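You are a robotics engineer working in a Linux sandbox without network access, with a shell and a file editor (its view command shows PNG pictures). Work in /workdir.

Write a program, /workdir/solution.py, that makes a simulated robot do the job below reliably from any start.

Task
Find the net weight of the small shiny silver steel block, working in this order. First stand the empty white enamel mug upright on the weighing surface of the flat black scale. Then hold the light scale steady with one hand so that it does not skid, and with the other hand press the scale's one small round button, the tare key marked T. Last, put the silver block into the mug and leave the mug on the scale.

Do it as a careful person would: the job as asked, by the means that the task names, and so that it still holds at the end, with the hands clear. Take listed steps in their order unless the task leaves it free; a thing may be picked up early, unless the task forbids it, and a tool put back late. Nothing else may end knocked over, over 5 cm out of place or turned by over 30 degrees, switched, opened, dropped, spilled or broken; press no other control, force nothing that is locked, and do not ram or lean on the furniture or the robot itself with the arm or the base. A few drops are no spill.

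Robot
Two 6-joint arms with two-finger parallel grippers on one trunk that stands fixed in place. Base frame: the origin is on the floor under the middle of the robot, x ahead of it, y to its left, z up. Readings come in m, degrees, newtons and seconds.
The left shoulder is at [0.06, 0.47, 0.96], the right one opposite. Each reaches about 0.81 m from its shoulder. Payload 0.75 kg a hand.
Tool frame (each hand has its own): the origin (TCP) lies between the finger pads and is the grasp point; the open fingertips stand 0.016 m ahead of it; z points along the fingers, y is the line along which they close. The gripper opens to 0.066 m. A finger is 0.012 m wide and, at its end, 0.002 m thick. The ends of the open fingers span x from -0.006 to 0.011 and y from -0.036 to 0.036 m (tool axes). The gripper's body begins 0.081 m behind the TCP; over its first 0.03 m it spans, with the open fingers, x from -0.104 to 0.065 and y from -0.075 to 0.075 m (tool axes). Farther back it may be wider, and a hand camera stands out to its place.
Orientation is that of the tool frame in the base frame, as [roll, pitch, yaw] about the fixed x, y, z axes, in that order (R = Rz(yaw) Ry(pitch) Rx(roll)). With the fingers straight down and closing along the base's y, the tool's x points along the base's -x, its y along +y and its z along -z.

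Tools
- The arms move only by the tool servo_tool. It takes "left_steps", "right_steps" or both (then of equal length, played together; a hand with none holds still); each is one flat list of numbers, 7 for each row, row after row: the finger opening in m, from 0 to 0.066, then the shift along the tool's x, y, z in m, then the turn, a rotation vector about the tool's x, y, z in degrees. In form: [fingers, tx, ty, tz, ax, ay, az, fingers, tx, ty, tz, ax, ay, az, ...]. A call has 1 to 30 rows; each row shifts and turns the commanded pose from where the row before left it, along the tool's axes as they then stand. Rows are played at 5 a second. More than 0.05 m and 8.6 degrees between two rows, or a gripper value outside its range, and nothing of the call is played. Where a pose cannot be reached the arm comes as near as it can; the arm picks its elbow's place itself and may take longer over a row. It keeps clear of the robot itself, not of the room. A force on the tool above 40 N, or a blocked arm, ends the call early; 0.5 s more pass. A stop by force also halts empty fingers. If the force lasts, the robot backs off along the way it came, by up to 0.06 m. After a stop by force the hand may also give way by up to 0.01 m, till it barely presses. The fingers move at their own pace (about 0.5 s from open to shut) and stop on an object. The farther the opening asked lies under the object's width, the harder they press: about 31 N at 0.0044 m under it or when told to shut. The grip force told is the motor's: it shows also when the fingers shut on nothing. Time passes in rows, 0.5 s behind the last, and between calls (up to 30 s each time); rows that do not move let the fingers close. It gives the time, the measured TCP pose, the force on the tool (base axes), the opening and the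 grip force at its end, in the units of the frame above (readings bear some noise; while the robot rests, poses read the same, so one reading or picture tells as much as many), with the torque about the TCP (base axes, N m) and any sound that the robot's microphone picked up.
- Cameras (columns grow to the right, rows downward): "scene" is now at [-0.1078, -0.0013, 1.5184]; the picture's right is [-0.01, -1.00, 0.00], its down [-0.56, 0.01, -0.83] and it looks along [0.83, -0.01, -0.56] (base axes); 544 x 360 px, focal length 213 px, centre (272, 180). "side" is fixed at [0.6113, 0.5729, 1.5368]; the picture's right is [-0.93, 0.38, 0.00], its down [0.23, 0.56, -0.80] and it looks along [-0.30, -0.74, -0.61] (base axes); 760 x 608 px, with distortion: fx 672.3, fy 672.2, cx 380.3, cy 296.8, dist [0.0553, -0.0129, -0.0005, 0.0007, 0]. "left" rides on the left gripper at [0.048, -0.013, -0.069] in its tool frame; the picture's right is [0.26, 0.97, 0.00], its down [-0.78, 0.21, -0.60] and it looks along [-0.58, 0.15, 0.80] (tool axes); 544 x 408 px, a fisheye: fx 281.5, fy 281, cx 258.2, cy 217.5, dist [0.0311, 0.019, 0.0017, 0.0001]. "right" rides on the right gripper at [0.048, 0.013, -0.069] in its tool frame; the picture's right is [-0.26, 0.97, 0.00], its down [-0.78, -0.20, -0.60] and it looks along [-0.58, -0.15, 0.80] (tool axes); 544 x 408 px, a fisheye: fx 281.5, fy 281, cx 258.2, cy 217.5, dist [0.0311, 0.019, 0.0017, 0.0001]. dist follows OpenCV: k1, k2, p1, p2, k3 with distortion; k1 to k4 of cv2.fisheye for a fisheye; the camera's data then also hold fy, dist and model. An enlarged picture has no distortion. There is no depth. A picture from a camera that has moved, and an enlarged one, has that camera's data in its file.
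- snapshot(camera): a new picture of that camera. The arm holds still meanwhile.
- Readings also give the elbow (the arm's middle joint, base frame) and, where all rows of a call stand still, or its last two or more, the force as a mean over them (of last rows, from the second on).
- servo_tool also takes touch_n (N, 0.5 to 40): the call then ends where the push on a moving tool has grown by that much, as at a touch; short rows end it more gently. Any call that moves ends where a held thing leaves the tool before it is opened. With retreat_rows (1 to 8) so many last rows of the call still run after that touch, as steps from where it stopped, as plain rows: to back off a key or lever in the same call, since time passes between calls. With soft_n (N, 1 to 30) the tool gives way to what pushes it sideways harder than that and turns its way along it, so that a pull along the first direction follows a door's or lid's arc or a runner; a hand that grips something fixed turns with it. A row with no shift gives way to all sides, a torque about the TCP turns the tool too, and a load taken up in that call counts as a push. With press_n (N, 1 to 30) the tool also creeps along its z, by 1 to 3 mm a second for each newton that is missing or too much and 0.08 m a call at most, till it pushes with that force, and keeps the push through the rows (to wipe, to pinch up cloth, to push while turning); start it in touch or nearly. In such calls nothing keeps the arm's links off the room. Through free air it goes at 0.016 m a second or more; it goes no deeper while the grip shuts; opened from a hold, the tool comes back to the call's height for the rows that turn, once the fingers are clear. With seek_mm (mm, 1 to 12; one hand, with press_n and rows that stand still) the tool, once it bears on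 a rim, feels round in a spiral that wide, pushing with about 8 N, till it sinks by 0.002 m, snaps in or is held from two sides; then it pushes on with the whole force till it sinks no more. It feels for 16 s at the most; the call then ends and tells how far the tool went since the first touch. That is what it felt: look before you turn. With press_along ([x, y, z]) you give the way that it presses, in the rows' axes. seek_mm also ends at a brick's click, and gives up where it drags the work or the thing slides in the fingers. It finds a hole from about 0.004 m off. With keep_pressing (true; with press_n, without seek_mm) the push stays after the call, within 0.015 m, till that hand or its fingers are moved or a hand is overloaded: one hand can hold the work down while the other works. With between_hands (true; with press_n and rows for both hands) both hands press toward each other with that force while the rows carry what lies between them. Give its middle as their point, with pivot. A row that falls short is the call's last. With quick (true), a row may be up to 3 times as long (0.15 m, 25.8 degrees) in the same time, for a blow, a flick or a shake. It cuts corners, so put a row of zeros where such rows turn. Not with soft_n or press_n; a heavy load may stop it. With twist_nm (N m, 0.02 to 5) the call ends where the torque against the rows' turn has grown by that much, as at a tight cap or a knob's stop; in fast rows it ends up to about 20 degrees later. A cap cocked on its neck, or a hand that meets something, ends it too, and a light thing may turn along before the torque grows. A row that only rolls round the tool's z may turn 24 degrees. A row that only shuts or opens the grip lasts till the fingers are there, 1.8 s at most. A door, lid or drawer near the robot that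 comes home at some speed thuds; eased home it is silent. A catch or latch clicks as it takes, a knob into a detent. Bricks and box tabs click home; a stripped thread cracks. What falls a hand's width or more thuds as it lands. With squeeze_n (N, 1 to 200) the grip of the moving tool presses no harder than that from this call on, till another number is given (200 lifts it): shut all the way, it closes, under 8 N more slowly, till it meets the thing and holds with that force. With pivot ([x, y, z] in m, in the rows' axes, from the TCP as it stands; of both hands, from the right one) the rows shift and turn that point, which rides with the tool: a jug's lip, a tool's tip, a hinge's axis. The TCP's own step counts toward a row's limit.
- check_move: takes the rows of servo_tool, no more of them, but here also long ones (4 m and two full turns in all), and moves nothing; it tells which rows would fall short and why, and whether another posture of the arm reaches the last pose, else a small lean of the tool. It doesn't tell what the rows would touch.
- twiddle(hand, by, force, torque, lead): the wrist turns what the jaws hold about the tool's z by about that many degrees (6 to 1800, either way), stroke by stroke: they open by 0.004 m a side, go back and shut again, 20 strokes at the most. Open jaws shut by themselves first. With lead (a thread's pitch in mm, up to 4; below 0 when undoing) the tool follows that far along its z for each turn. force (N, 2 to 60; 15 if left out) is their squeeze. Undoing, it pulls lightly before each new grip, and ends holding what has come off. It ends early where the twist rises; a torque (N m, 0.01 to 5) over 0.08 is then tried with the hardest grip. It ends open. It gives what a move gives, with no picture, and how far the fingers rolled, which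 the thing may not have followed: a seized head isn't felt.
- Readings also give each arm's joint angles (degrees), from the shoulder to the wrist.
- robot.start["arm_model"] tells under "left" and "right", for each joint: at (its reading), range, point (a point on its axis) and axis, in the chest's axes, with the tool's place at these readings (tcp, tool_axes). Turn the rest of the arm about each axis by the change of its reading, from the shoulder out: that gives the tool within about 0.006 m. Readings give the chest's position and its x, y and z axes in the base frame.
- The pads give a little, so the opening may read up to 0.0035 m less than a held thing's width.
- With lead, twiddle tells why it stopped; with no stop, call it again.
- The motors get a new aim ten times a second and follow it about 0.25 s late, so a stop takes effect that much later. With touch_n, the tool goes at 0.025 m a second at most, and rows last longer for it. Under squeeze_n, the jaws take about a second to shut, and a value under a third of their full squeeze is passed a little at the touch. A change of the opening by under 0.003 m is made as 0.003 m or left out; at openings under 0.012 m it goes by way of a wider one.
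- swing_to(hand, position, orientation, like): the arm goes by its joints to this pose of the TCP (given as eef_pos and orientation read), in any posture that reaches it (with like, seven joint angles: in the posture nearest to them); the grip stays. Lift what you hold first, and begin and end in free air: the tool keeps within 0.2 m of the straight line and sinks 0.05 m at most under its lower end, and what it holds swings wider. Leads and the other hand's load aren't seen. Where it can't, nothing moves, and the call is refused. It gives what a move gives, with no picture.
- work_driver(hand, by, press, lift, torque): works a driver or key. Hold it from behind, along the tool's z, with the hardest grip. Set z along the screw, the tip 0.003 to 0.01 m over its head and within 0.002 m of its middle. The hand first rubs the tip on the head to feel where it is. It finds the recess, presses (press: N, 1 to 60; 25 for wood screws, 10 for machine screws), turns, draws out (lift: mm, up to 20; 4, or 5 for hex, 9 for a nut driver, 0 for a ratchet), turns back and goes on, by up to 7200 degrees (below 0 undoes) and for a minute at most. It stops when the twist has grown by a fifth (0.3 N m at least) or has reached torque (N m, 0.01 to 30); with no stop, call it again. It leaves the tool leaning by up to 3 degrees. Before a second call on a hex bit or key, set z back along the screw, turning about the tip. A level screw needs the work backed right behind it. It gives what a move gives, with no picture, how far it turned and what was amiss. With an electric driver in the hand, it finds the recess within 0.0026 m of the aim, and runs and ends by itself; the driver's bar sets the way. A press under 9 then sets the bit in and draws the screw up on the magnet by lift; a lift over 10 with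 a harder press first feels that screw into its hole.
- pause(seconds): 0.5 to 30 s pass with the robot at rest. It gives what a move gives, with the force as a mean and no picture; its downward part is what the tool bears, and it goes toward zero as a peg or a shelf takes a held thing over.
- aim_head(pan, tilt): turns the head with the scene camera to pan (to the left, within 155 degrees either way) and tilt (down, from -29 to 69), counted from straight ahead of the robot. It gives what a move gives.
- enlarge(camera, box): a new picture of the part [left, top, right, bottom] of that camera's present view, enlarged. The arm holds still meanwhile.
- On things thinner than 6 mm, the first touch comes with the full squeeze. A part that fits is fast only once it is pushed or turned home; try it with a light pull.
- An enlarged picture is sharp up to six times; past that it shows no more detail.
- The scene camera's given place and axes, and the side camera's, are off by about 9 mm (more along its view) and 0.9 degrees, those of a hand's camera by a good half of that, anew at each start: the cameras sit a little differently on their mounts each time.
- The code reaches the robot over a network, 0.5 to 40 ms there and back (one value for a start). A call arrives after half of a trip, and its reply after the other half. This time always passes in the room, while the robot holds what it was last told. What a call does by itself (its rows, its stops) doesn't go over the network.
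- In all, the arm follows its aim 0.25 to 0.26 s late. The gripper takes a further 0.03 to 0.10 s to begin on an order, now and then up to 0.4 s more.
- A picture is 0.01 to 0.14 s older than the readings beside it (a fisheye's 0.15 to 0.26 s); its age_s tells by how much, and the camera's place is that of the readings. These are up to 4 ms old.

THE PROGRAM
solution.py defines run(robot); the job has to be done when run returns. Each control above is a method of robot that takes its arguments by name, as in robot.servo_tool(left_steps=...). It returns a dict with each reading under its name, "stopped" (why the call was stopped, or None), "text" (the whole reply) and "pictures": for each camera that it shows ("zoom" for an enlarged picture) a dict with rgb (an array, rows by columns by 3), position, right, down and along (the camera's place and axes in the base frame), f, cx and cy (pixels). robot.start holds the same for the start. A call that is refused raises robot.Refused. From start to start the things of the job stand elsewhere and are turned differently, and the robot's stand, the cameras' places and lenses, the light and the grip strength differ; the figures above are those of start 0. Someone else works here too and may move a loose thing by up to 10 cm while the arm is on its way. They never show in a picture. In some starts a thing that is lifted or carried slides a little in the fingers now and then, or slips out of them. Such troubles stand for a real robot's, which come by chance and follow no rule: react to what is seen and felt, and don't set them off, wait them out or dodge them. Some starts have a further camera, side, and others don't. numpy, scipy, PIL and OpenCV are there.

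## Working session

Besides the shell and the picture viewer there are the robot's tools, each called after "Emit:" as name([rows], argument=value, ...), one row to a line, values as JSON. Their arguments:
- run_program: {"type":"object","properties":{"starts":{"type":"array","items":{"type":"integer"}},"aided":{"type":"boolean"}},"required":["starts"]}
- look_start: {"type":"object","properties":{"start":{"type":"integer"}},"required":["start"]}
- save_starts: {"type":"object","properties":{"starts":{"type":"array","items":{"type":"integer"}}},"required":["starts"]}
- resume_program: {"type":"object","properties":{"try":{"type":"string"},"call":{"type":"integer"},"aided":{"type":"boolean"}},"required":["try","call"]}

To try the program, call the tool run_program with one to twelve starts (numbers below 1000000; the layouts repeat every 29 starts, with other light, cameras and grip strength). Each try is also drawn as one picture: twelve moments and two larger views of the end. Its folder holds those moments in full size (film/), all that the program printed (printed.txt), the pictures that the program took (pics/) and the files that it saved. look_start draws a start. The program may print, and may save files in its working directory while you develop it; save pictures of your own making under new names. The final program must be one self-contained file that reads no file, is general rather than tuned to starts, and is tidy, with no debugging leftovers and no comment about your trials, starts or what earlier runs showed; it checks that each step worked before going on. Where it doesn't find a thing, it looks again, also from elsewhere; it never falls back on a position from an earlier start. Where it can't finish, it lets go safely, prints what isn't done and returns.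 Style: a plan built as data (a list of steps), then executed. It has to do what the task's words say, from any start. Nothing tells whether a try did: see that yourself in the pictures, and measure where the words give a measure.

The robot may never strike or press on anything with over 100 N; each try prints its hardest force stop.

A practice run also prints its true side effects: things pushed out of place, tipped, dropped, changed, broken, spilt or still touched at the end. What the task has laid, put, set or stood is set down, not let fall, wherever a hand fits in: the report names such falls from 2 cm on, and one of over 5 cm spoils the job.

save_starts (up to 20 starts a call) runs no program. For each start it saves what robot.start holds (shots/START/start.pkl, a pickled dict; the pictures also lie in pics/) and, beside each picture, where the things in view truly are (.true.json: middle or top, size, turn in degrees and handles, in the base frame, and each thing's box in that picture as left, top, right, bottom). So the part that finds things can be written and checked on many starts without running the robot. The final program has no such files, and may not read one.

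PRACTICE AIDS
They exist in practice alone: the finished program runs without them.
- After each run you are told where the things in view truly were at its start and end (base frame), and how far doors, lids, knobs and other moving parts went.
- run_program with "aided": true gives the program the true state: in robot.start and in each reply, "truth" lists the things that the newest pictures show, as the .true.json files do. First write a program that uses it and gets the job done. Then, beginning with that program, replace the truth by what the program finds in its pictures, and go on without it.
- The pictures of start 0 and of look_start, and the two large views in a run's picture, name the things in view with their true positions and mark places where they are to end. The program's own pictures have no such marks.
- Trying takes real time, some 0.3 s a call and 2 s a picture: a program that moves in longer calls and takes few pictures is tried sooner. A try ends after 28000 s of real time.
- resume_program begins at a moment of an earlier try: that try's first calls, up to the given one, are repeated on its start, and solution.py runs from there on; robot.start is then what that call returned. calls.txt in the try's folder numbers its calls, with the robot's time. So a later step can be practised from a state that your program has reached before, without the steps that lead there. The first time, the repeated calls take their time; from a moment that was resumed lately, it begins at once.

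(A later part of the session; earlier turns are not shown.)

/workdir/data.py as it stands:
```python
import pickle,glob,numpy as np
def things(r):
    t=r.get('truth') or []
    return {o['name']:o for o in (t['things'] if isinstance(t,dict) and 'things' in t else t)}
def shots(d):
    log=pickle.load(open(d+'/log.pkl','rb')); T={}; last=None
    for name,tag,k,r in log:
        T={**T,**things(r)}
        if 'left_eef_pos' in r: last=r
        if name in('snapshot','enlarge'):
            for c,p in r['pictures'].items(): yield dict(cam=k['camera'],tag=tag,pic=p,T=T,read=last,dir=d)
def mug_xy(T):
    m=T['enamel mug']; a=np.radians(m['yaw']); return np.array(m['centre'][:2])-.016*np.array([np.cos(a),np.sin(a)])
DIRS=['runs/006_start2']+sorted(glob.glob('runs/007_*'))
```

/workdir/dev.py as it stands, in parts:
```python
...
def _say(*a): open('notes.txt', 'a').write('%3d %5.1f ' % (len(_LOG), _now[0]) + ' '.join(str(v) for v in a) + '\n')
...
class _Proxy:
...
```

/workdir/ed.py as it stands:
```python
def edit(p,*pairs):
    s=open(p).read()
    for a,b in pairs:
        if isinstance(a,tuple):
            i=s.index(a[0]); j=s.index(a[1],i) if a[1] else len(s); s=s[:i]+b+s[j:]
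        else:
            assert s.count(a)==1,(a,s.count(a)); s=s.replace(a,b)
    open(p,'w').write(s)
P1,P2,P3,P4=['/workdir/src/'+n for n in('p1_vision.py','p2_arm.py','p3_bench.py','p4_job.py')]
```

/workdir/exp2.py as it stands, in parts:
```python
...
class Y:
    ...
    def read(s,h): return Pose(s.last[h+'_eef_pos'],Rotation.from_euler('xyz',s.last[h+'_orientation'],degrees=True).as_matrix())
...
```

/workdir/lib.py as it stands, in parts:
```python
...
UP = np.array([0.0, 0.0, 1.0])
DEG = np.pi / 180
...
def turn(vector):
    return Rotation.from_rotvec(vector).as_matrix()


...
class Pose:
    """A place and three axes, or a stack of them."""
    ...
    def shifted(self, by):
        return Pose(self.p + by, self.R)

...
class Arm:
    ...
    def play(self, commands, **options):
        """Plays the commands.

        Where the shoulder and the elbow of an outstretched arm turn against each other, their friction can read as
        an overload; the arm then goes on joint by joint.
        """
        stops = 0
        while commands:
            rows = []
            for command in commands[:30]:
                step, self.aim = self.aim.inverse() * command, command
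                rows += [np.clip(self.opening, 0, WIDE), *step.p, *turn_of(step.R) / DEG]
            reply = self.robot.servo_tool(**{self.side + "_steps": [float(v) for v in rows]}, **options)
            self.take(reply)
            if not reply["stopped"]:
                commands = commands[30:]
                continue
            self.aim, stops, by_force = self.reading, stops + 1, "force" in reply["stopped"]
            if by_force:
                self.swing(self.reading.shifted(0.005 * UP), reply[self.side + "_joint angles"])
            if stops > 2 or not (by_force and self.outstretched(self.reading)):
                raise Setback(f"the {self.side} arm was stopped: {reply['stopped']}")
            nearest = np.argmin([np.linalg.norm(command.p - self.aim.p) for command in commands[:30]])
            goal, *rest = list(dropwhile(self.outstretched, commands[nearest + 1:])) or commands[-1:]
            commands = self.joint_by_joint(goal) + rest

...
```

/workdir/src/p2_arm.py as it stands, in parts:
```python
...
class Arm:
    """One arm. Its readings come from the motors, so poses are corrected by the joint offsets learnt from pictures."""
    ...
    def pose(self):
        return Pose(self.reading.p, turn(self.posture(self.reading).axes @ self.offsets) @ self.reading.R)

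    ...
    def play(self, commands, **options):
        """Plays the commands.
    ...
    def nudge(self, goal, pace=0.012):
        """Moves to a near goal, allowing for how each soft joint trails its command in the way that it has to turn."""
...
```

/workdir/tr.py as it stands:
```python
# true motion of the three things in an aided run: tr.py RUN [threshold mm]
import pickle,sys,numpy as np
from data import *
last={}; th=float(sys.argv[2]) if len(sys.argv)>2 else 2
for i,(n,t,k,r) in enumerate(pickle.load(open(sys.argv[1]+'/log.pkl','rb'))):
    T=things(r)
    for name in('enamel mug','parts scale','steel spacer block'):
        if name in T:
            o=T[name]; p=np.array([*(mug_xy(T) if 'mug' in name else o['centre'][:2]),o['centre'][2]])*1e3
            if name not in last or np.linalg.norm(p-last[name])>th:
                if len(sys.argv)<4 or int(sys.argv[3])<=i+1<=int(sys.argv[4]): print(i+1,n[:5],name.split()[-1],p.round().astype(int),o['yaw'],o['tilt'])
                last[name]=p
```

Emit:
run_program(starts=[195,39,155,178], aided=true)

```text
start 195: the program ran to its end; ended at 273 s after 188 calls; force stops 0; side effects: none; picture: runs/029_start195/film.png
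truly, at the start (base frame, m): enamel mug middle [0.345, -0.133, 0.94], turned 134.0 degrees; parts scale pan top [0.498, 0.136, 0.918], turned 73.0 degrees; parts scale middle [0.515, 0.131, 0.909], turned 73.0 degrees; parts scale tare button middle [0.613, 0.158, 0.919], slid to -0.0 (shut 0.0, open 0.002); steel spacer block middle [0.32, 0.136, 0.907], turned -60.0 degrees; dial gauge plunger middle [0.55, -0.34, 1.054], slid to -0.0 (shut 0.0, open 0.03); tinned lug on a board middle [0.4, -0.42, 0.911], turned -90.0 degrees; finishing rag middle [0.533, 0.314, 0.902], its own corners [[0.613, 0.278, 0.901], [0.609, 0.278, 0.903], [0.46, 0.281, 0.901], [0.457, 0.284, 0.901]], 55% lying open; dial gauge stand middle [0.563, -0.34, 0.995], turned -90.0 degrees; soldering iron lead middle [0.624, -0.194, 0.906]
truly, at the end (base frame, m): enamel mug middle [0.476, 0.141, 0.958], turned 101.0 degrees; parts scale pan top [0.498, 0.136, 0.918], turned 73.0 degrees; parts scale middle [0.515, 0.131, 0.909], turned 73.0 degrees; parts scale tare button middle [0.613, 0.158, 0.919], slid to -0.0 (shut 0.0, open 0.002); steel spacer block middle [0.488, 0.119, 0.929], turned -41.0 degrees; powder coated bracket middle [0.34, 0.5, 0.917], turned 100.0 degrees; tinned lug on a board middle [0.4, -0.42, 0.911], turned -90.0 degrees; gummed carburetor middle [0.42, 0.6, 0.926], turned 105.0 degrees; wire splice with sleeve middle [0.4, -0.6, 0.907], turned 100.0 degrees; dial gauge plunger middle [0.55, -0.34, 1.054], slid to -0.0 (shut 0.0, open 0.03); solder spool middle [0.5, -0.453, 0.914], turned -90.0 degrees; dial gauge stand middle [0.563, -0.34, 0.995], turned -90.0 degrees; finishing rag middle [0.533, 0.314, 0.902], its own corners [[0.613, 0.278, 0.901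], [0.609, 0.278, 0.903], [0.46, 0.281, 0.901], [0.457, 0.284, 0.901]], 55% lying open
truly, parts that move: parts scale tare button slides from 0 (shut) to 2 (open) mm: -0 at the start, -0 to 0.9 on the way, -0 at the end; dial gauge plunger slides from 0 (shut) to 30 (open) mm: -0 at the start, -0 to -0 on the way, -0 at the end; paint shaker switch turns from 0 (shut) to 50 (open) degrees: -0 at the start, -0 to -0 on the way, -0 at the end; ultrasonic cleaner switch turns from 0 (shut) to 50 (open) degrees: -0 at the start, -0 to -0 on the way, -0 at the end; paint shaker cradle turns from -40 (shut) to 40 (open) degrees: -40 at the start, -40 to -40 on the way, -40 at the end; tape drawer slides from 0 (shut) to 328 (open) mm: 0 at the start, 0 to 0 on the way, 0 at the end; screwdriver drawer slides from 0 (shut) to 328 (open) mm: -0 at the start, -0 to -0 on the way, -0 at the end; soldering station dial turns from 0 (shut) to 200 (open) degrees: 0 at the start, 0 to 0 on the way, 0 at the end
Trying to stand the mug on the scale: the mug is not where it was
Done; the display shows a net weight of 140 g.

start 39: the program ran to its end; ended at 286 s after 209 calls; force stops 0; side effects: none; picture: runs/029_start39/film.png
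truly, at the start (base frame, m): enamel mug middle [0.429, -0.018, 0.94], turned -54.0 degrees; parts scale pan top [0.524, 0.265, 0.918], turned -105.0 degrees; parts scale middle [0.507, 0.27, 0.909], turned -105.0 degrees; parts scale tare button middle [0.41, 0.239, 0.919], slid to -0.0 (shut 0.0, open 0.002); steel spacer block middle [0.327, 0.115, 0.907], turned 71.0 degrees; wire splice with sleeve middle [0.4, -0.45, 0.907], turned 100.0 degrees; tapper spindle middle [0.46, -0.71, 1.06], slid to 0.0 (shut 0.0, open 0.012); tinned lug on a board middle [0.4, -0.27, 0.911], turned -90.0 degrees; tapper crank middle [0.46, -0.769, 1.151], turned to 0.0 degrees (shut 0.0, open 4320.0); solder spool middle [0.5, -0.303, 0.914], turned -90.0 degrees; dial gauge plunger middle [0.55, -0.19, 1.054], slid to -0.0 (shut 0.0, open 0.03); finishing rag middle [0.533, 0.464, 0.902], its own corners [[0.613, 0.428, 0.901], [0.609, 0.428, 0.903], [0.46, 0.431, 0.901], [0.457, 0.434, 0.901]], 55% lying open; marker drawer middle [0.476, -0.548, 0.765], slid to 0.0 (shut 0.0, open 0.328); dial gauge stand middle [0.563, -0.19, 0.995], turned -90.0 degrees; powder coated bracket middle [0.34, 0.65, 0.917], turned 100.0 degrees
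truly, at the end (base frame, m): enamel mug middle [0.524, 0.222, 0.958], turned -56.0 degrees; parts scale pan top [0.517, 0.234, 0.918], turned -105.0 degrees; parts scale middle [0.499, 0.238, 0.909], turned -105.0 degrees; parts scale tare button middle [0.402, 0.207, 0.919], slid to -0.0 (shut 0.0, open 0.002); steel spacer block middle [0.514, 0.232, 0.929], turned 152.0 degrees; wire splice with sleeve middle [0.4, -0.45, 0.907], turned 100.0 degrees; powder coated bracket middle [0.34, 0.65, 0.917], turned 100.0 degrees; tinned lug on a board middle [0.4, -0.27, 0.911], turned -90.0 degrees; tapper crank middle [0.46, -0.769, 1.151], turned to 0.0 degrees (shut 0.0, open 4320.0); finishing rag middle [0.533, 0.464, 0.902], its own corners [[0.613, 0.428, 0.901], [0.609, 0.428, 0.903], [0.46, 0.431, 0.901], [0.457, 0.434, 0.901]], 55% lying open; gummed carburetor middle [0.42, 0.75, 0.926], turned 105.0 degrees; solder spool middle [0.5, -0.303, 0.914], turned -90.0 degrees; dial gauge plunger middle [0.55, -0.19, 1.054], slid to -0.0 (shut 0.0, open 0.03)
truly, parts that move: parts scale tare button slides from 0 (shut) to 2 (open) mm: -0 at the start, -0 to 1.3 on the way, -0 at the end; tapper spindle slides from 0 (shut) to 12 (open) mm: 0 at the start, 0 to 0 on the way, 0 at the end; tapper crank turns from 0 (shut) to 4320 (open) degrees: 0 at the start, 0 to 0 on the way, 0 at the end; dial gauge plunger slides from 0 (shut) to 30 (open) mm: -0 at the start, -0 to -0 on the way, -0 at the end; marker drawer slides from 0 (shut) to 328 (open) mm: 0 at the start, 0 to 0 on the way, 0 at the end; paint shaker switch turns from 0 (shut) to 50 (open) degrees: -0 at the start, -0 to -0 on the way, -0 at the end; paint shaker cradle turns from -40 (shut) to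 40 (open) degrees: -40 at the start, -40 to -40 on the way, -40 at the end; ultrasonic cleaner switch turns from 0 (shut) to 50 (open) degrees: -0 at the start, -0 to -0 on the way, -0 at the end
Trying to hold the scale and press its tare key: the mug has been moved
Done; the display shows a net weight of 140 g.

start 155: the program ran to its end; ended at 294 s after 210 calls; force stops 0; side effects: none; picture: runs/029_start155/film.png
truly, at the start (base frame, m): enamel mug middle [0.429, -0.018, 0.94], turned -54.0 degrees; parts scale pan top [0.524, 0.265, 0.918], turned -105.0 degrees; parts scale middle [0.507, 0.27, 0.909], turned -105.0 degrees; hydraulic shop press middle [-2.18, -0.37, 0.765], turned 90.0 degrees; parts scale tare button middle [0.41, 0.239, 0.919], slid to -0.0 (shut 0.0, open 0.002); steel spacer block middle [0.327, 0.115, 0.907], turned 71.0 degrees; wire splice with sleeve middle [0.4, -0.45, 0.907], turned 100.0 degrees; tapper spindle middle [0.46, -0.71, 1.06], slid to 0.0 (shut 0.0, open 0.012); tinned lug on a board middle [0.4, -0.27, 0.911], turned -90.0 degrees; tapper crank middle [0.46, -0.769, 1.151], turned to 0.0 degrees (shut 0.0, open 4320.0); solder spool middle [0.5, -0.303, 0.914], turned -90.0 degrees; dial gauge plunger middle [0.55, -0.19, 1.054], slid to -0.0 (shut 0.0, open 0.03); marker drawer middle [0.476, -0.548, 0.765], slid to 0.0 (shut 0.0, open 0.328); finishing rag middle [0.533, 0.464, 0.902], its own corners [[0.613, 0.428, 0.901], [0.609, 0.428, 0.903], [0.46, 0.431, 0.901], [0.457, 0.434, 0.901]], 55% lying open; dial gauge stand middle [0.563, -0.19, 0.995], turned -90.0 degrees
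truly, at the end (base frame, m): enamel mug middle [0.523, 0.217, 0.958], turned -57.0 degrees; parts scale pan top [0.516, 0.231, 0.918], turned -105.0 degrees; parts scale middle [0.499, 0.235, 0.909], turned -105.0 degrees; hydraulic shop press middle [-2.18, -0.37, 0.765], turned 90.0 degrees; parts scale tare button middle [0.402, 0.203, 0.919], slid to -0.0 (shut 0.0, open 0.002); steel spacer block middle [0.515, 0.227, 0.929], turned 145.0 degrees; wire splice with sleeve middle [0.4, -0.45, 0.907], turned 100.0 degrees; powder coated bracket middle [0.34, 0.65, 0.917], turned 100.0 degrees; tinned lug on a board middle [0.4, -0.27, 0.911], turned -90.0 degrees; tapper crank middle [0.46, -0.769, 1.151], turned to 0.0 degrees (shut 0.0, open 4320.0); finishing rag middle [0.533, 0.464, 0.902], its own corners [[0.613, 0.428, 0.901], [0.609, 0.428, 0.903], [0.46, 0.431, 0.901], [0.457, 0.434, 0.901]], 55% lying open; gummed carburetor middle [0.42, 0.75, 0.926], turned 105.0 degrees; solder spool middle [0.5, -0.303, 0.914], turned -90.0 degrees; dial gauge plunger middle [0.55, -0.19, 1.054], slid to -0.0 (shut 0.0, open 0.03)
truly, parts that move: parts scale tare button slides from 0 (shut) to 2 (open) mm: -0 at the start, -0 to 1.2 on the way, -0 at the end; tapper spindle slides from 0 (shut) to 12 (open) mm: 0 at the start, 0 to 0 on the way, 0 at the end; tapper crank turns from 0 (shut) to 4320 (open) degrees: 0 at the start, 0 to 0 on the way, 0 at the end; dial gauge plunger slides from 0 (shut) to 30 (open) mm: -0 at the start, -0 to -0 on the way, -0 at the end; marker drawer slides from 0 (shut) to 328 (open) mm: 0 at the start, 0 to 0 on the way, 0 at the end; paint shaker switch turns from 0 (shut) to 50 (open) degrees: -0 at the start, -0 to -0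 on the way, -0 at the end; paint shaker cradle turns from -40 (shut) to 40 (open) degrees: -40 at the start, -40 to -40 on the way, -40 at the end; ultrasonic cleaner switch turns from 0 (shut) to 50 (open) degrees: -0 at the start, -0 to -0 on the way, -0 at the end
Trying to put the block into the mug: the left arm was stopped: stopped in row 6 (left hand): the held thing left the tool; the commanded pose is now the measured one
Trying to put the block into the mug: the left arm was stopped: stopped in row 6 (left hand): the held thing left the tool; the commanded pose is now the measured one
Done; the display shows a net weight of 140 g.

start 178: the program ran to its end; ended at 285 s after 200 calls; force stops 0; side effects: none; picture: runs/029_start178/film.png
truly, at the start (base frame, m): enamel mug middle [0.407, -0.09, 0.94], turned 138.0 degrees; parts scale pan top [0.472, 0.112, 0.918], turned -173.0 degrees; parts scale middle [0.47, 0.13, 0.909], turned -173.0 degrees; parts scale tare button middle [0.405, 0.209, 0.919], slid to -0.0 (shut 0.0, open 0.002); steel spacer block middle [0.339, 0.158, 0.907], turned 97.0 degrees; tinned lug on a board middle [0.4, -0.42, 0.911], turned -90.0 degrees; wire splice with sleeve middle [0.4, -0.6, 0.907], turned 100.0 degrees; dial gauge plunger middle [0.55, -0.34, 1.054], slid to -0.0 (shut 0.0, open 0.03); solder spool middle [0.5, -0.453, 0.914], turned -90.0 degrees; dial gauge stand middle [0.563, -0.34, 0.995], turned -90.0 degrees; finishing rag middle [0.533, 0.314, 0.902], its own corners [[0.613, 0.278, 0.901], [0.609, 0.278, 0.903], [0.46, 0.281, 0.901], [0.457, 0.284, 0.901]], 55% lying open; powder coated bracket middle [0.34, 0.5, 0.917], turned 100.0 degrees; tapper spindle middle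 [0.46, -0.86, 1.06], slid to 0.0 (shut 0.0, open 0.012); tape drawer middle [0.476, 0.252, 0.765], slid to 0.0 (shut 0.0, open 0.328)
truly, at the end (base frame, m): enamel mug middle [0.474, 0.107, 0.958], turned -145.0 degrees; parts scale pan top [0.473, 0.114, 0.918], turned -173.0 degrees; parts scale middle [0.471, 0.132, 0.909], turned -173.0 degrees; parts scale tare button middle [0.406, 0.211, 0.919], slid to -0.0 (shut 0.0, open 0.002); steel spacer block middle [0.489, 0.128, 0.937], turned -99.0 degrees; powder coated bracket middle [0.34, 0.5, 0.917], turned 100.0 degrees; tinned lug on a board middle [0.4, -0.42, 0.911], turned -90.0 degrees; gummed carburetor middle [0.42, 0.6, 0.926], turned 105.0 degrees; wire splice with sleeve middle [0.4, -0.6, 0.907], turned 100.0 degrees; dial gauge plunger middle [0.55, -0.34, 1.054], slid to -0.0 (shut 0.0, open 0.03); solder spool middle [0.5, -0.453, 0.914], turned -90.0 degrees; dial gauge stand middle [0.563, -0.34, 0.995], turned -90.0 degrees; finishing rag middle [0.533, 0.314, 0.902], its own corners [[0.613, 0.278, 0.901], [0.609, 0.278, 0.903], [0.46, 0.281, 0.901], [0.457, 0.284, 0.901]], 55% lying open
truly, parts that move: parts scale tare button slides from 0 (shut) to 2 (open) mm: -0 at the start, -0 to 1.5 on the way, -0 at the end; dial gauge plunger slides from 0 (shut) to 30 (open) mm: -0 at the start, -0 to -0 on the way, -0 at the end; tapper spindle slides from 0 (shut) to 12 (open) mm: 0 at the start, 0 to 0 on the way, 0 at the end; tape drawer slides from 0 (shut) to 328 (open) mm: 0 at the start, 0 to 0 on the way, 0 at the end; paint shaker switch turns from 0 (shut) to 50 (open) degrees: -0 at the start, -0 to -0 on the way, -0 at the end; paint shaker cradle turns from -40 (shut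) to 40 (open) degrees: -40 at the start, -40 to -40 on the way, -40 at the end; ultrasonic cleaner switch turns from 0 (shut) to 50 (open) degrees: -0 at the start, -0 to -0 on the way, -0 at the end; screwdriver drawer slides from 0 (shut) to 328 (open) mm: -0 at the start, -0 to -0 on the way, -0 at the end
Trying to hold the scale and press its tare key: the mug has been moved
Done; the display shows a net weight of 140 g.
```

```bash
cd /workdir && python3 - <<'E'
import pickle
log=pickle.load(open('runs/028_start195/log.pkl','rb'))
rows=log[33][2]['left_steps']
open('x1.py','w').write('''
ROWS=%r
def run(robot):
    robot=_Proxy(robot); arm=Arm(robot,'left'); arm.opening=0
    arm.aim=arm.reading.shifted(-np.array([0.3,1.3,-15.6])/1e3)
    cmds=[]; P=arm.aim
    for r in np.array(ROWS).reshape(-1,7):
        P=P*Pose(r[1:4],turn(r[4:]*DEG)); cmds.append(P)
    arm.play(cmds)
    _say('after', (arm.reading.p-arm.aim.p)*1e3)
    goal=Pose([0.42,0.0,1.04],arm.pose.R)
    arm.nudge(goal,pace=.02)
    for k in range(4):
        goal=goal.shifted(-.008*UP); arm.nudge(goal)
    _pk.dump(_LOG, open('log.pkl', 'wb'))
'''%rows)
E
sed -n 25,36p runs/028_start195/calls.txt | cut -c1-120; ./mk dev x1.py; python3 tr.py runs/029_start155 | grep block
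```

```text
25 34.1 s servo_tool
26 40.6 s servo_tool
27 43.9 s servo_tool
28 45.6 s servo_tool
29 47.1 s servo_tool
30 48.7 s servo_tool
31 48.7 s enlarge
32 50.1 s servo_tool
33 51.2 s servo_tool
34 52.5 s servo_tool
35 54.2 s servo_tool
36 55.0 s servo_tool
1560 lib.py
1 swing block [327 115 907] 71.0 0
192 servo block [343 129 907] 105.0 0
228 servo block [343 155 907] 162.0 0
263 servo block [343 157 908] 162.0 0
264 servo block [ 506  231 1055] 149.0 31
265 servo block [ 514  226 1044] 149.0 30
270 servo block [ 516  228 1012] 149.0 31
271 servo block [519 229 988] 149.0 30
272 servo block [521 229 978] 149.0 30
273 servo block [521 228 974] 149.0 30
274 servo block [520 226 970] 149.0 30
275 servo block [520 226 965] 149.0 30
276 servo block [515 227 929] 145.0 0
```

Emit:
resume_program(try="028_start195", call=24, aided=true)

```text
start 195: the program crashed; ended at 33 s after 0 calls; force stops 0; side effects: shopmug is still touched; picture: runs/030_start195/film.png
truly, at the start (base frame, m): enamel mug middle [0.345, -0.133, 0.94], turned 134.0 degrees; parts scale pan top [0.498, 0.136, 0.918], turned 73.0 degrees; parts scale middle [0.515, 0.131, 0.909], turned 73.0 degrees; parts scale tare button middle [0.613, 0.158, 0.919], slid to -0.0 (shut 0.0, open 0.002); steel spacer block middle [0.32, 0.136, 0.907], turned -60.0 degrees; dial gauge plunger middle [0.55, -0.34, 1.054], slid to -0.0 (shut 0.0, open 0.03); tinned lug on a board middle [0.4, -0.42, 0.911], turned -90.0 degrees; finishing rag middle [0.533, 0.314, 0.902], its own corners [[0.613, 0.278, 0.901], [0.609, 0.278, 0.903], [0.46, 0.281, 0.901], [0.457, 0.284, 0.901]], 55% lying open; dial gauge stand middle [0.563, -0.34, 0.995], turned -90.0 degrees; soldering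 iron lead middle [0.624, -0.194, 0.906]
truly, at the end (base frame, m): enamel mug middle [0.341, -0.132, 0.982], turned 129.0 degrees; parts scale pan top [0.498, 0.136, 0.918], turned 73.0 degrees; parts scale middle [0.515, 0.131, 0.909], turned 73.0 degrees; parts scale tare button middle [0.613, 0.158, 0.919], slid to -0.0 (shut 0.0, open 0.002); steel spacer block middle [0.32, 0.136, 0.907], turned -60.0 degrees; tinned lug on a board middle [0.4, -0.42, 0.911], turned -90.0 degrees; dial gauge plunger middle [0.55, -0.34, 1.054], slid to -0.0 (shut 0.0, open 0.03); screwdriver drawer middle [0.476, -0.253, 0.765], slid to -0.0 (shut 0.0, open 0.328); wire splice with sleeve middle [0.4, -0.6, 0.907], turned 100.0 degrees; dial gauge stand middle [0.563, -0.34, 0.995], turned -90.0 degrees; soldering iron lead middle [0.624, -0.194, 0.906]; solder spool middle [0.5, -0.453, 0.914], turned -90.0 degrees; paint shaker switch middle [0.654, 0.06, 0.929], turned to -0.0 degrees (shut 0.0, open 50.0)
truly, parts that move: parts scale tare button slides from 0 (shut) to 2 (open) mm: -0 at the start, -0 to -0 on the way, -0 at the end; dial gauge plunger slides from 0 (shut) to 30 (open) mm: -0 at the start, -0 to -0 on the way, -0 at the end; paint shaker switch turns from 0 (shut) to 50 (open) degrees: -0 at the start, -0 to -0 on the way, -0 at the end; paint shaker cradle turns from -40 (shut) to 40 (open) degrees: -40 at the start, -40 to -40 on the way, -40 at the end; ultrasonic cleaner switch turns from 0 (shut) to 50 (open) degrees: -0 at the start, -0 to -0 on the way, -0 at the end; tape drawer slides from 0 (shut) to 328 (open) mm: 0 at the start, 0 to 0 on the way, 0 at the end; screwdriver drawer slides from 0 (shut) to 328 (open) mm: -0 at the start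, -0 to -0 on the way, -0 at the end
Traceback (most recent call last):
  File "solution.py", line 1643, in run
    robot=_Proxy(robot); arm=Arm(robot,'left'); arm.opening=0
                             ~~~^^^^^^^^^^^^^^
  File "solution.py", line 476, in __init__
    picture = robot.start["pictures"][side]
              ~~~~~~~~~~~~~~~~~~~~~~~^^^^^^
KeyError: 'left'
```

```bash
cd /workdir && python3 - <<'E'
s=open('x1.py').read()
s=s.replace("robot=_Proxy(robot); arm=","robot=_Proxy(robot); robot.start=dict(robot.start, pictures=robot._r.snapshot(camera='left')['pictures']); arm=")
open('x1.py','w').write(s)
E
./mk dev x1.py
```

```text
1560 lib.py
```

Emit:
resume_program(try="028_start195", call=24, aided=true)

```text
start 195: the program ran to its end; ended at 50 s after 10 calls; force stops 1, the hardest at 40 N; side effects: shopmug is still touched; shopmug does not stay where it was left; picture: runs/031_start195/film.png
truly, at the start (base frame, m): enamel mug middle [0.345, -0.133, 0.94], turned 134.0 degrees; parts scale pan top [0.498, 0.136, 0.918], turned 73.0 degrees; parts scale middle [0.515, 0.131, 0.909], turned 73.0 degrees; parts scale tare button middle [0.613, 0.158, 0.919], slid to -0.0 (shut 0.0, open 0.002); steel spacer block middle [0.32, 0.136, 0.907], turned -60.0 degrees; dial gauge plunger middle [0.55, -0.34, 1.054], slid to -0.0 (shut 0.0, open 0.03); tinned lug on a board middle [0.4, -0.42, 0.911], turned -90.0 degrees; finishing rag middle [0.533, 0.314, 0.902], its own corners [[0.613, 0.278, 0.901], [0.609, 0.278, 0.903], [0.46, 0.281, 0.901], [0.457, 0.284, 0.901]], 55% lying open; dial gauge stand middle [0.563, -0.34, 0.995], turned -90.0 degrees; soldering iron lead middle [0.624, -0.194, 0.906]
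truly, at the end (base frame, m): enamel mug middle [0.44, 0.022, 0.978], turned 140.0 degrees; parts scale pan top [0.498, 0.136, 0.918], turned 73.0 degrees; parts scale middle [0.515, 0.131, 0.909], turned 73.0 degrees; parts scale tare button middle [0.613, 0.158, 0.919], slid to -0.0 (shut 0.0, open 0.002); steel spacer block middle [0.32, 0.136, 0.907], turned -60.0 degrees; paint shaker switch middle [0.654, 0.06, 0.929], turned to -0.0 degrees (shut 0.0, open 50.0); tinned lug on a board middle [0.4, -0.42, 0.911], turned -90.0 degrees; soldering iron lead middle [0.624, -0.194, 0.906]; wire splice with sleeve middle [0.4, -0.6, 0.907], turned 100.0 degrees; dial gauge plunger middle [0.55, -0.34, 1.054], slid to -0.0 (shut 0.0, open 0.03); solder spool middle [0.5, -0.453, 0.914], turned -90.0 degrees; finishing rag middle [0.533, 0.314, 0.902], its own corners [[0.613, 0.278, 0.901], [0.609, 0.278, 0.903], [0.46, 0.281, 0.901], [0.457, 0.284, 0.901]], 55% lying open; screwdriver drawer middle [0.476, -0.253, 0.765], slid to -0.0 (shut 0.0, open 0.328); tape drawer middle [0.476, 0.252, 0.765], slid to 0.0 (shut 0.0, open 0.328); dial gauge stand middle [0.563, -0.34, 0.995], turned -90.0 degrees; paint shaker cradle middle [0.78, 0.12, 1.001], turned to -40.0 degrees (shut -40.0, open 40.0)
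truly, parts that move: parts scale tare button slides from 0 (shut) to 2 (open) mm: -0 at the start, -0 to -0 on the way, -0 at the end; dial gauge plunger slides from 0 (shut) to 30 (open) mm: -0 at the start, -0 to -0 on the way, -0 at the end; screwdriver drawer slides from 0 (shut) to 328 (open) mm: -0 at the start, -0 to -0 on the way, -0 at the end; paint shaker switch turns from 0 (shut) to 50 (open) degrees: -0 at the start, -0 to -0 on the way, -0 at the end; tape drawer slides from 0 (shut) to 328 (open) mm: 0 at the start, 0 to 0 on the way, 0 at the end; paint shaker cradle turns from -40 (shut) to 40 (open) degrees: -40 at the start, -40 to -40 on the way, -40 at the end
```

```bash
cd /workdir && cat runs/031_start195/notes.txt | cut -c1-200; python3 - <<'E'
import pickle
log=pickle.load(open('runs/031_start195/log.pkl','rb'))
for n,_,k,r in log:
    print(n, k.get('position'), r['t'], r['left_eef_pos'], r['left_joint angles'], r['left_wrist_force'])
E
```

```text
  1  34.0    !! servo_tool stopped in row 4 (left hand): the force on the tool passed its limit at 40 N (the readings are from after the stop); the commanded pose is now the measured one 
  4  44.0 after [ -3.3  -0.3 -18.6]
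  5  46.2      nudge l miss [ 3.4 -0.8 -7.7] sag [  3.2  -2.9 -30.6] rot [0.2 0.2 0.4] F [18.8, -21.0, 3.4] w 0.005
  6  47.1      nudge l miss [ 1.1  0.5 -0.9] sag [  4.7  -1.6 -30.8] rot [0.3 0.2 0.1] F [20.1, -20.1, 4.0] w 0.005
  7  48.0      nudge l miss [ 0.2  0.9 -0.4] sag [  4.5  -0.6 -31.2] rot [ 0.2 -0.3 -0.1] F [20.5, -21.1, 3.6] w 0.005
  8  49.0      nudge l miss [-0.9 -0.  -0.7] sag [ 1.   2.2 -5.2] rot [-0.1  0.2  0.1] F [4.1, -3.6, 6.7] w 0.005
  9  50.0      nudge l miss [-1.4 -0.8 -0.2] sag [-0.3  1.4 -5.4] rot [ 0.   0.2 -0. ] F [3.9, -4.1, 6.6] w 0.005
servo_tool None 34.0 [0.3204, -0.141, 0.9984] [63.4, 46.5, 0.0, 36.1, 12.9, 64.9, -16.5] [-16.0, 30.9, -10.3]
swing_to [0.3204, -0.141, 1.0033999999999998] 34.8 [0.3191, -0.1402, 0.9894] [63.5, 47.8, 0.0, 34.8, 12.9, 66.5, -16.4] [-15.1, 32.4, -11.5]
servo_tool None 41.3 [0.3036, -0.1073, 1.0552] [63.5, 37.5, 0.0, 40.9, 12.3, 70.7, -15.1] [6.1, -12.8, 7.9]
servo_tool None 44.0 [0.3461, -0.1027, 1.0241] [61.1, 37.4, 0.0, 47.6, 8.6, 61.2, -9.8] [-4.3, 6.5, -3.2]
servo_tool None 46.2 [0.4234, -0.0009, 1.0323] [47.4, 27.4, 0.0, 63.0, 17.4, 59.0, -26.1] [18.8, -21.0, 3.4]
servo_tool None 47.1 [0.4211, 0.0004, 1.0311] [47.5, 27.1, 0.0, 63.8, 17.5, 59.0, -26.4] [20.1, -20.1, 4.0]
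servo_tool None 48.0 [0.4201, 0.0008, 1.0236] [47.6, 26.6, 0.0, 66.0, 17.7, 56.9, -27.3] [20.5, -21.1, 3.6]
servo_tool None 49.0 [0.4191, -0.0, 1.0153] [47.6, 26.7, 0.0, 67.5, 18.4, 55.4, -27.7] [4.1, -3.6, 6.7]
servo_tool None 50.0 [0.4187, -0.0008, 1.0078] [47.6, 27.0, 0.0, 68.4, 18.7, 54.3, -28.2] [3.9, -4.1, 6.6]
```

```bash
cd /workdir && python3 - <<'E'
from ed import *
edit(P2,('self.reading.shifted(0.005 * UP), reply','self.reading.shifted(0.012 * UP), reply'))
E
./mk final; awk 'length>120{print FILENAME":"FNR": "length}' src/*.py | wc -l; awk 'length>120{print FILENAME":"FNR":"$0}' src/*.py; python3 - <<'E'
import ast,collections,re
src=open('/workdir/lib.py').read(); t=ast.parse(src)
loads=collections.Counter(); attrs=collections.Counter()
for n in ast.walk(t):
    if isinstance(n,ast.Name) and isinstance(n.ctx,ast.Load): loads[n.id]+=1
    if isinstance(n,ast.Attribute) and isinstance(n.ctx,ast.Load): attrs[n.attr]+=1
for n in ast.walk(t):
    if isinstance(n,(ast.FunctionDef,ast.ClassDef)) and not loads[n.name]+attrs[n.name] and not n.name.startswith('__'): print('unused def',n.name)
    if isinstance(n,ast.Attribute) and isinstance(n.ctx,ast.Store) and not attrs[n.attr]: print('unused attr',n.attr)
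    if isinstance(n,(ast.Import,ast.ImportFrom)):
        for a in n.names:
            if not loads[a.asname or a.name]: print('unused import',a.name)
    if isinstance(n,ast.FunctionDef):
        l={m.id for m in ast.walk(n) if isinstance(m,ast.Name) and isinstance(m.ctx,ast.Load)}
        for m in ast.walk(n):
            if isinstance(m,ast.Name) and isinstance(m.ctx,ast.Store) and m.id not in l and m.id!='_': print('unused local',n.name,m.id)
        for a in n.args.args:
            if a.arg not in l and a.arg!='self': print('unused arg',n.name,a.arg)
for n in t.body:
    if isinstance(n,ast.Assign):
        for m in ast.walk(n):
            if isinstance(m,ast.Name) and isinstance(m.ctx,ast.Store) and not loads[m.id]: print('unused global',m.id)
E
```

```text
1560 lib.py
25
src/p1_vision.py:261:        response = gaussian_filter1d(profile, 3, axis=1, truncate=2) - gaussian_filter1d(profile, 8, axis=1, truncate=1.5)
src/p1_vision.py:276:        target, normal, found, visible = map(np.concatenate, zip(*(trace(view, e, pose.nudged(x), reach) for e in edges)))
src/p1_vision.py:335:GLYPHS = dict(zip("0123456789-g", np.array([[".+#".index(dot) for dot in word] for word in FONT.split()]).reshape(9, 12, 7).swapaxes(0, 1)))
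src/p1_vision.py:357:                match = standardised(ink.reshape(-1, 9, 2, 7, 2).mean(axis=(2, 4))) @ standardised(np.array([GLYPHS[n] for n in names])).T
src/p1_vision.py:373:    outline = max(cv2.findContours(wood.astype(np.uint8), cv2.RETR_EXTERNAL, cv2.CHAIN_APPROX_SIMPLE)[0], key=cv2.contourArea)
src/p1_vision.py:378:    block_area = cv2.contourArea(cv2.convexHull(view.project(WORK_MIDDLE + box_points(0, [0.06, 0.06, 0.02])).astype(np.float32)))
src/p2_arm.py:123:                + ramp(joints.stretch, 0.32, 0.2) + ramp(bend, 105, 122) + ramp(bend, 30, 10) + ramp(twist, 40, 100) + ramp(roll, 90, 165))
src/p2_arm.py:134:        return pose(finger_points(opening).reshape(-1, 3)), np.concatenate([pose(HAND_BODIES[self.side]), *forearm], axis=-2)
src/p2_arm.py:222:        self.take(self.robot.swing_to(hand=self.side, position=command.p.tolist(), orientation=angles.tolist(), like=like))
src/p2_arm.py:244:        wanted, now, aimed = (self.posture(pose).angles for pose in (self.within_reach(self.command_for(goal)), self.reading, self.aim))
src/p3_bench.py:7:GRID = lattice(np.arange(0.2, 0.85, GRID_STEP), np.arange(-0.55, 0.6, GRID_STEP), BENCH_Z + np.arange(0, 0.3, GRID_STEP))
src/p3_bench.py:85:        return map_coordinates(table, np.moveaxis((points - self.grid_corner) / GRID_STEP, -1, 0), order=1, mode="nearest")
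src/p3_bench.py:110:        stages = [arm.shape(stage, opening) for stage in (poses, backed_off(poses, HOVER), arm.within_reach(poses.shifted(0.09 * UP), EASY_REACH))]
src/p3_bench.py:112:        for points, comfort, exempt in zip((np.hstack(part) for part in zip(*stages)), (0.012, 0.025), (("bench", *touched), ())):
src/p3_bench.py:120:                cost += 4 * ramp(cKDTree(other).query(points, distance_upper_bound=0.08)[0].min(axis=1).clip(0, 1), 0.07, 0.025)
src/p3_bench.py:182:    return Grips(anchored(attitude(heading, pitch), TIP, tips), widths, min(size[1] + 0.028, WIDE), 60 * (widths - size[1]))
src/p3_bench.py:215:    return Move(cost, arm, grips.poses[grip[i]], grips.widths[grip[i]], grips.opening, bench.poses["scale"].inverse() * goals[i])
src/p3_bench.py:267:    goals = Pose(bench.poses["mug"].p + (turn(UP * heading[:, None]) @ places[..., None])[..., 0], attitude(heading, pitch))
src/p3_bench.py:270:    return Move(cost, arm, grips.poses[grip[i]], grips.widths[grip[i]], grips.opening, bench.poses["mug"].inverse() * goals[i])
src/p3_bench.py:286:    return [(poses[sector == k], (cost + ramp(apart(points, SCALE_MARGIN), 0, 0.017))[sector == k], False) for k in range(8)]
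src/p3_bench.py:315:                    best = Tare(hold.cost + press.cost, holder, holds[hold.index], pinched, presser, presses[press.index])
src/p3_bench.py:340:                gap = bench.distances((scale * poses[choice.index])(finger_points(0.0, 40).reshape(-1, 3)))["scale"].min()
src/p4_job.py:36:        picture = self.robot.enlarge(camera="scene", box=[*map(float, [*middle - half, *middle + half])])["pictures"]["zoom"]
src/p4_job.py:191:        scale = fit(clear, SCALE.edges, level(found.pose.p, found.pose.yaw), [0.01, 0.01, 0.004, 0.001, 0.001, 0.02], (8, 5, 3)).pose
src/p4_job.py:489:        print("Done; the display", "could not be read." if job.net_weight is None else f"shows a net weight of {job.net_weight} g.")
unused local plan_push name
```

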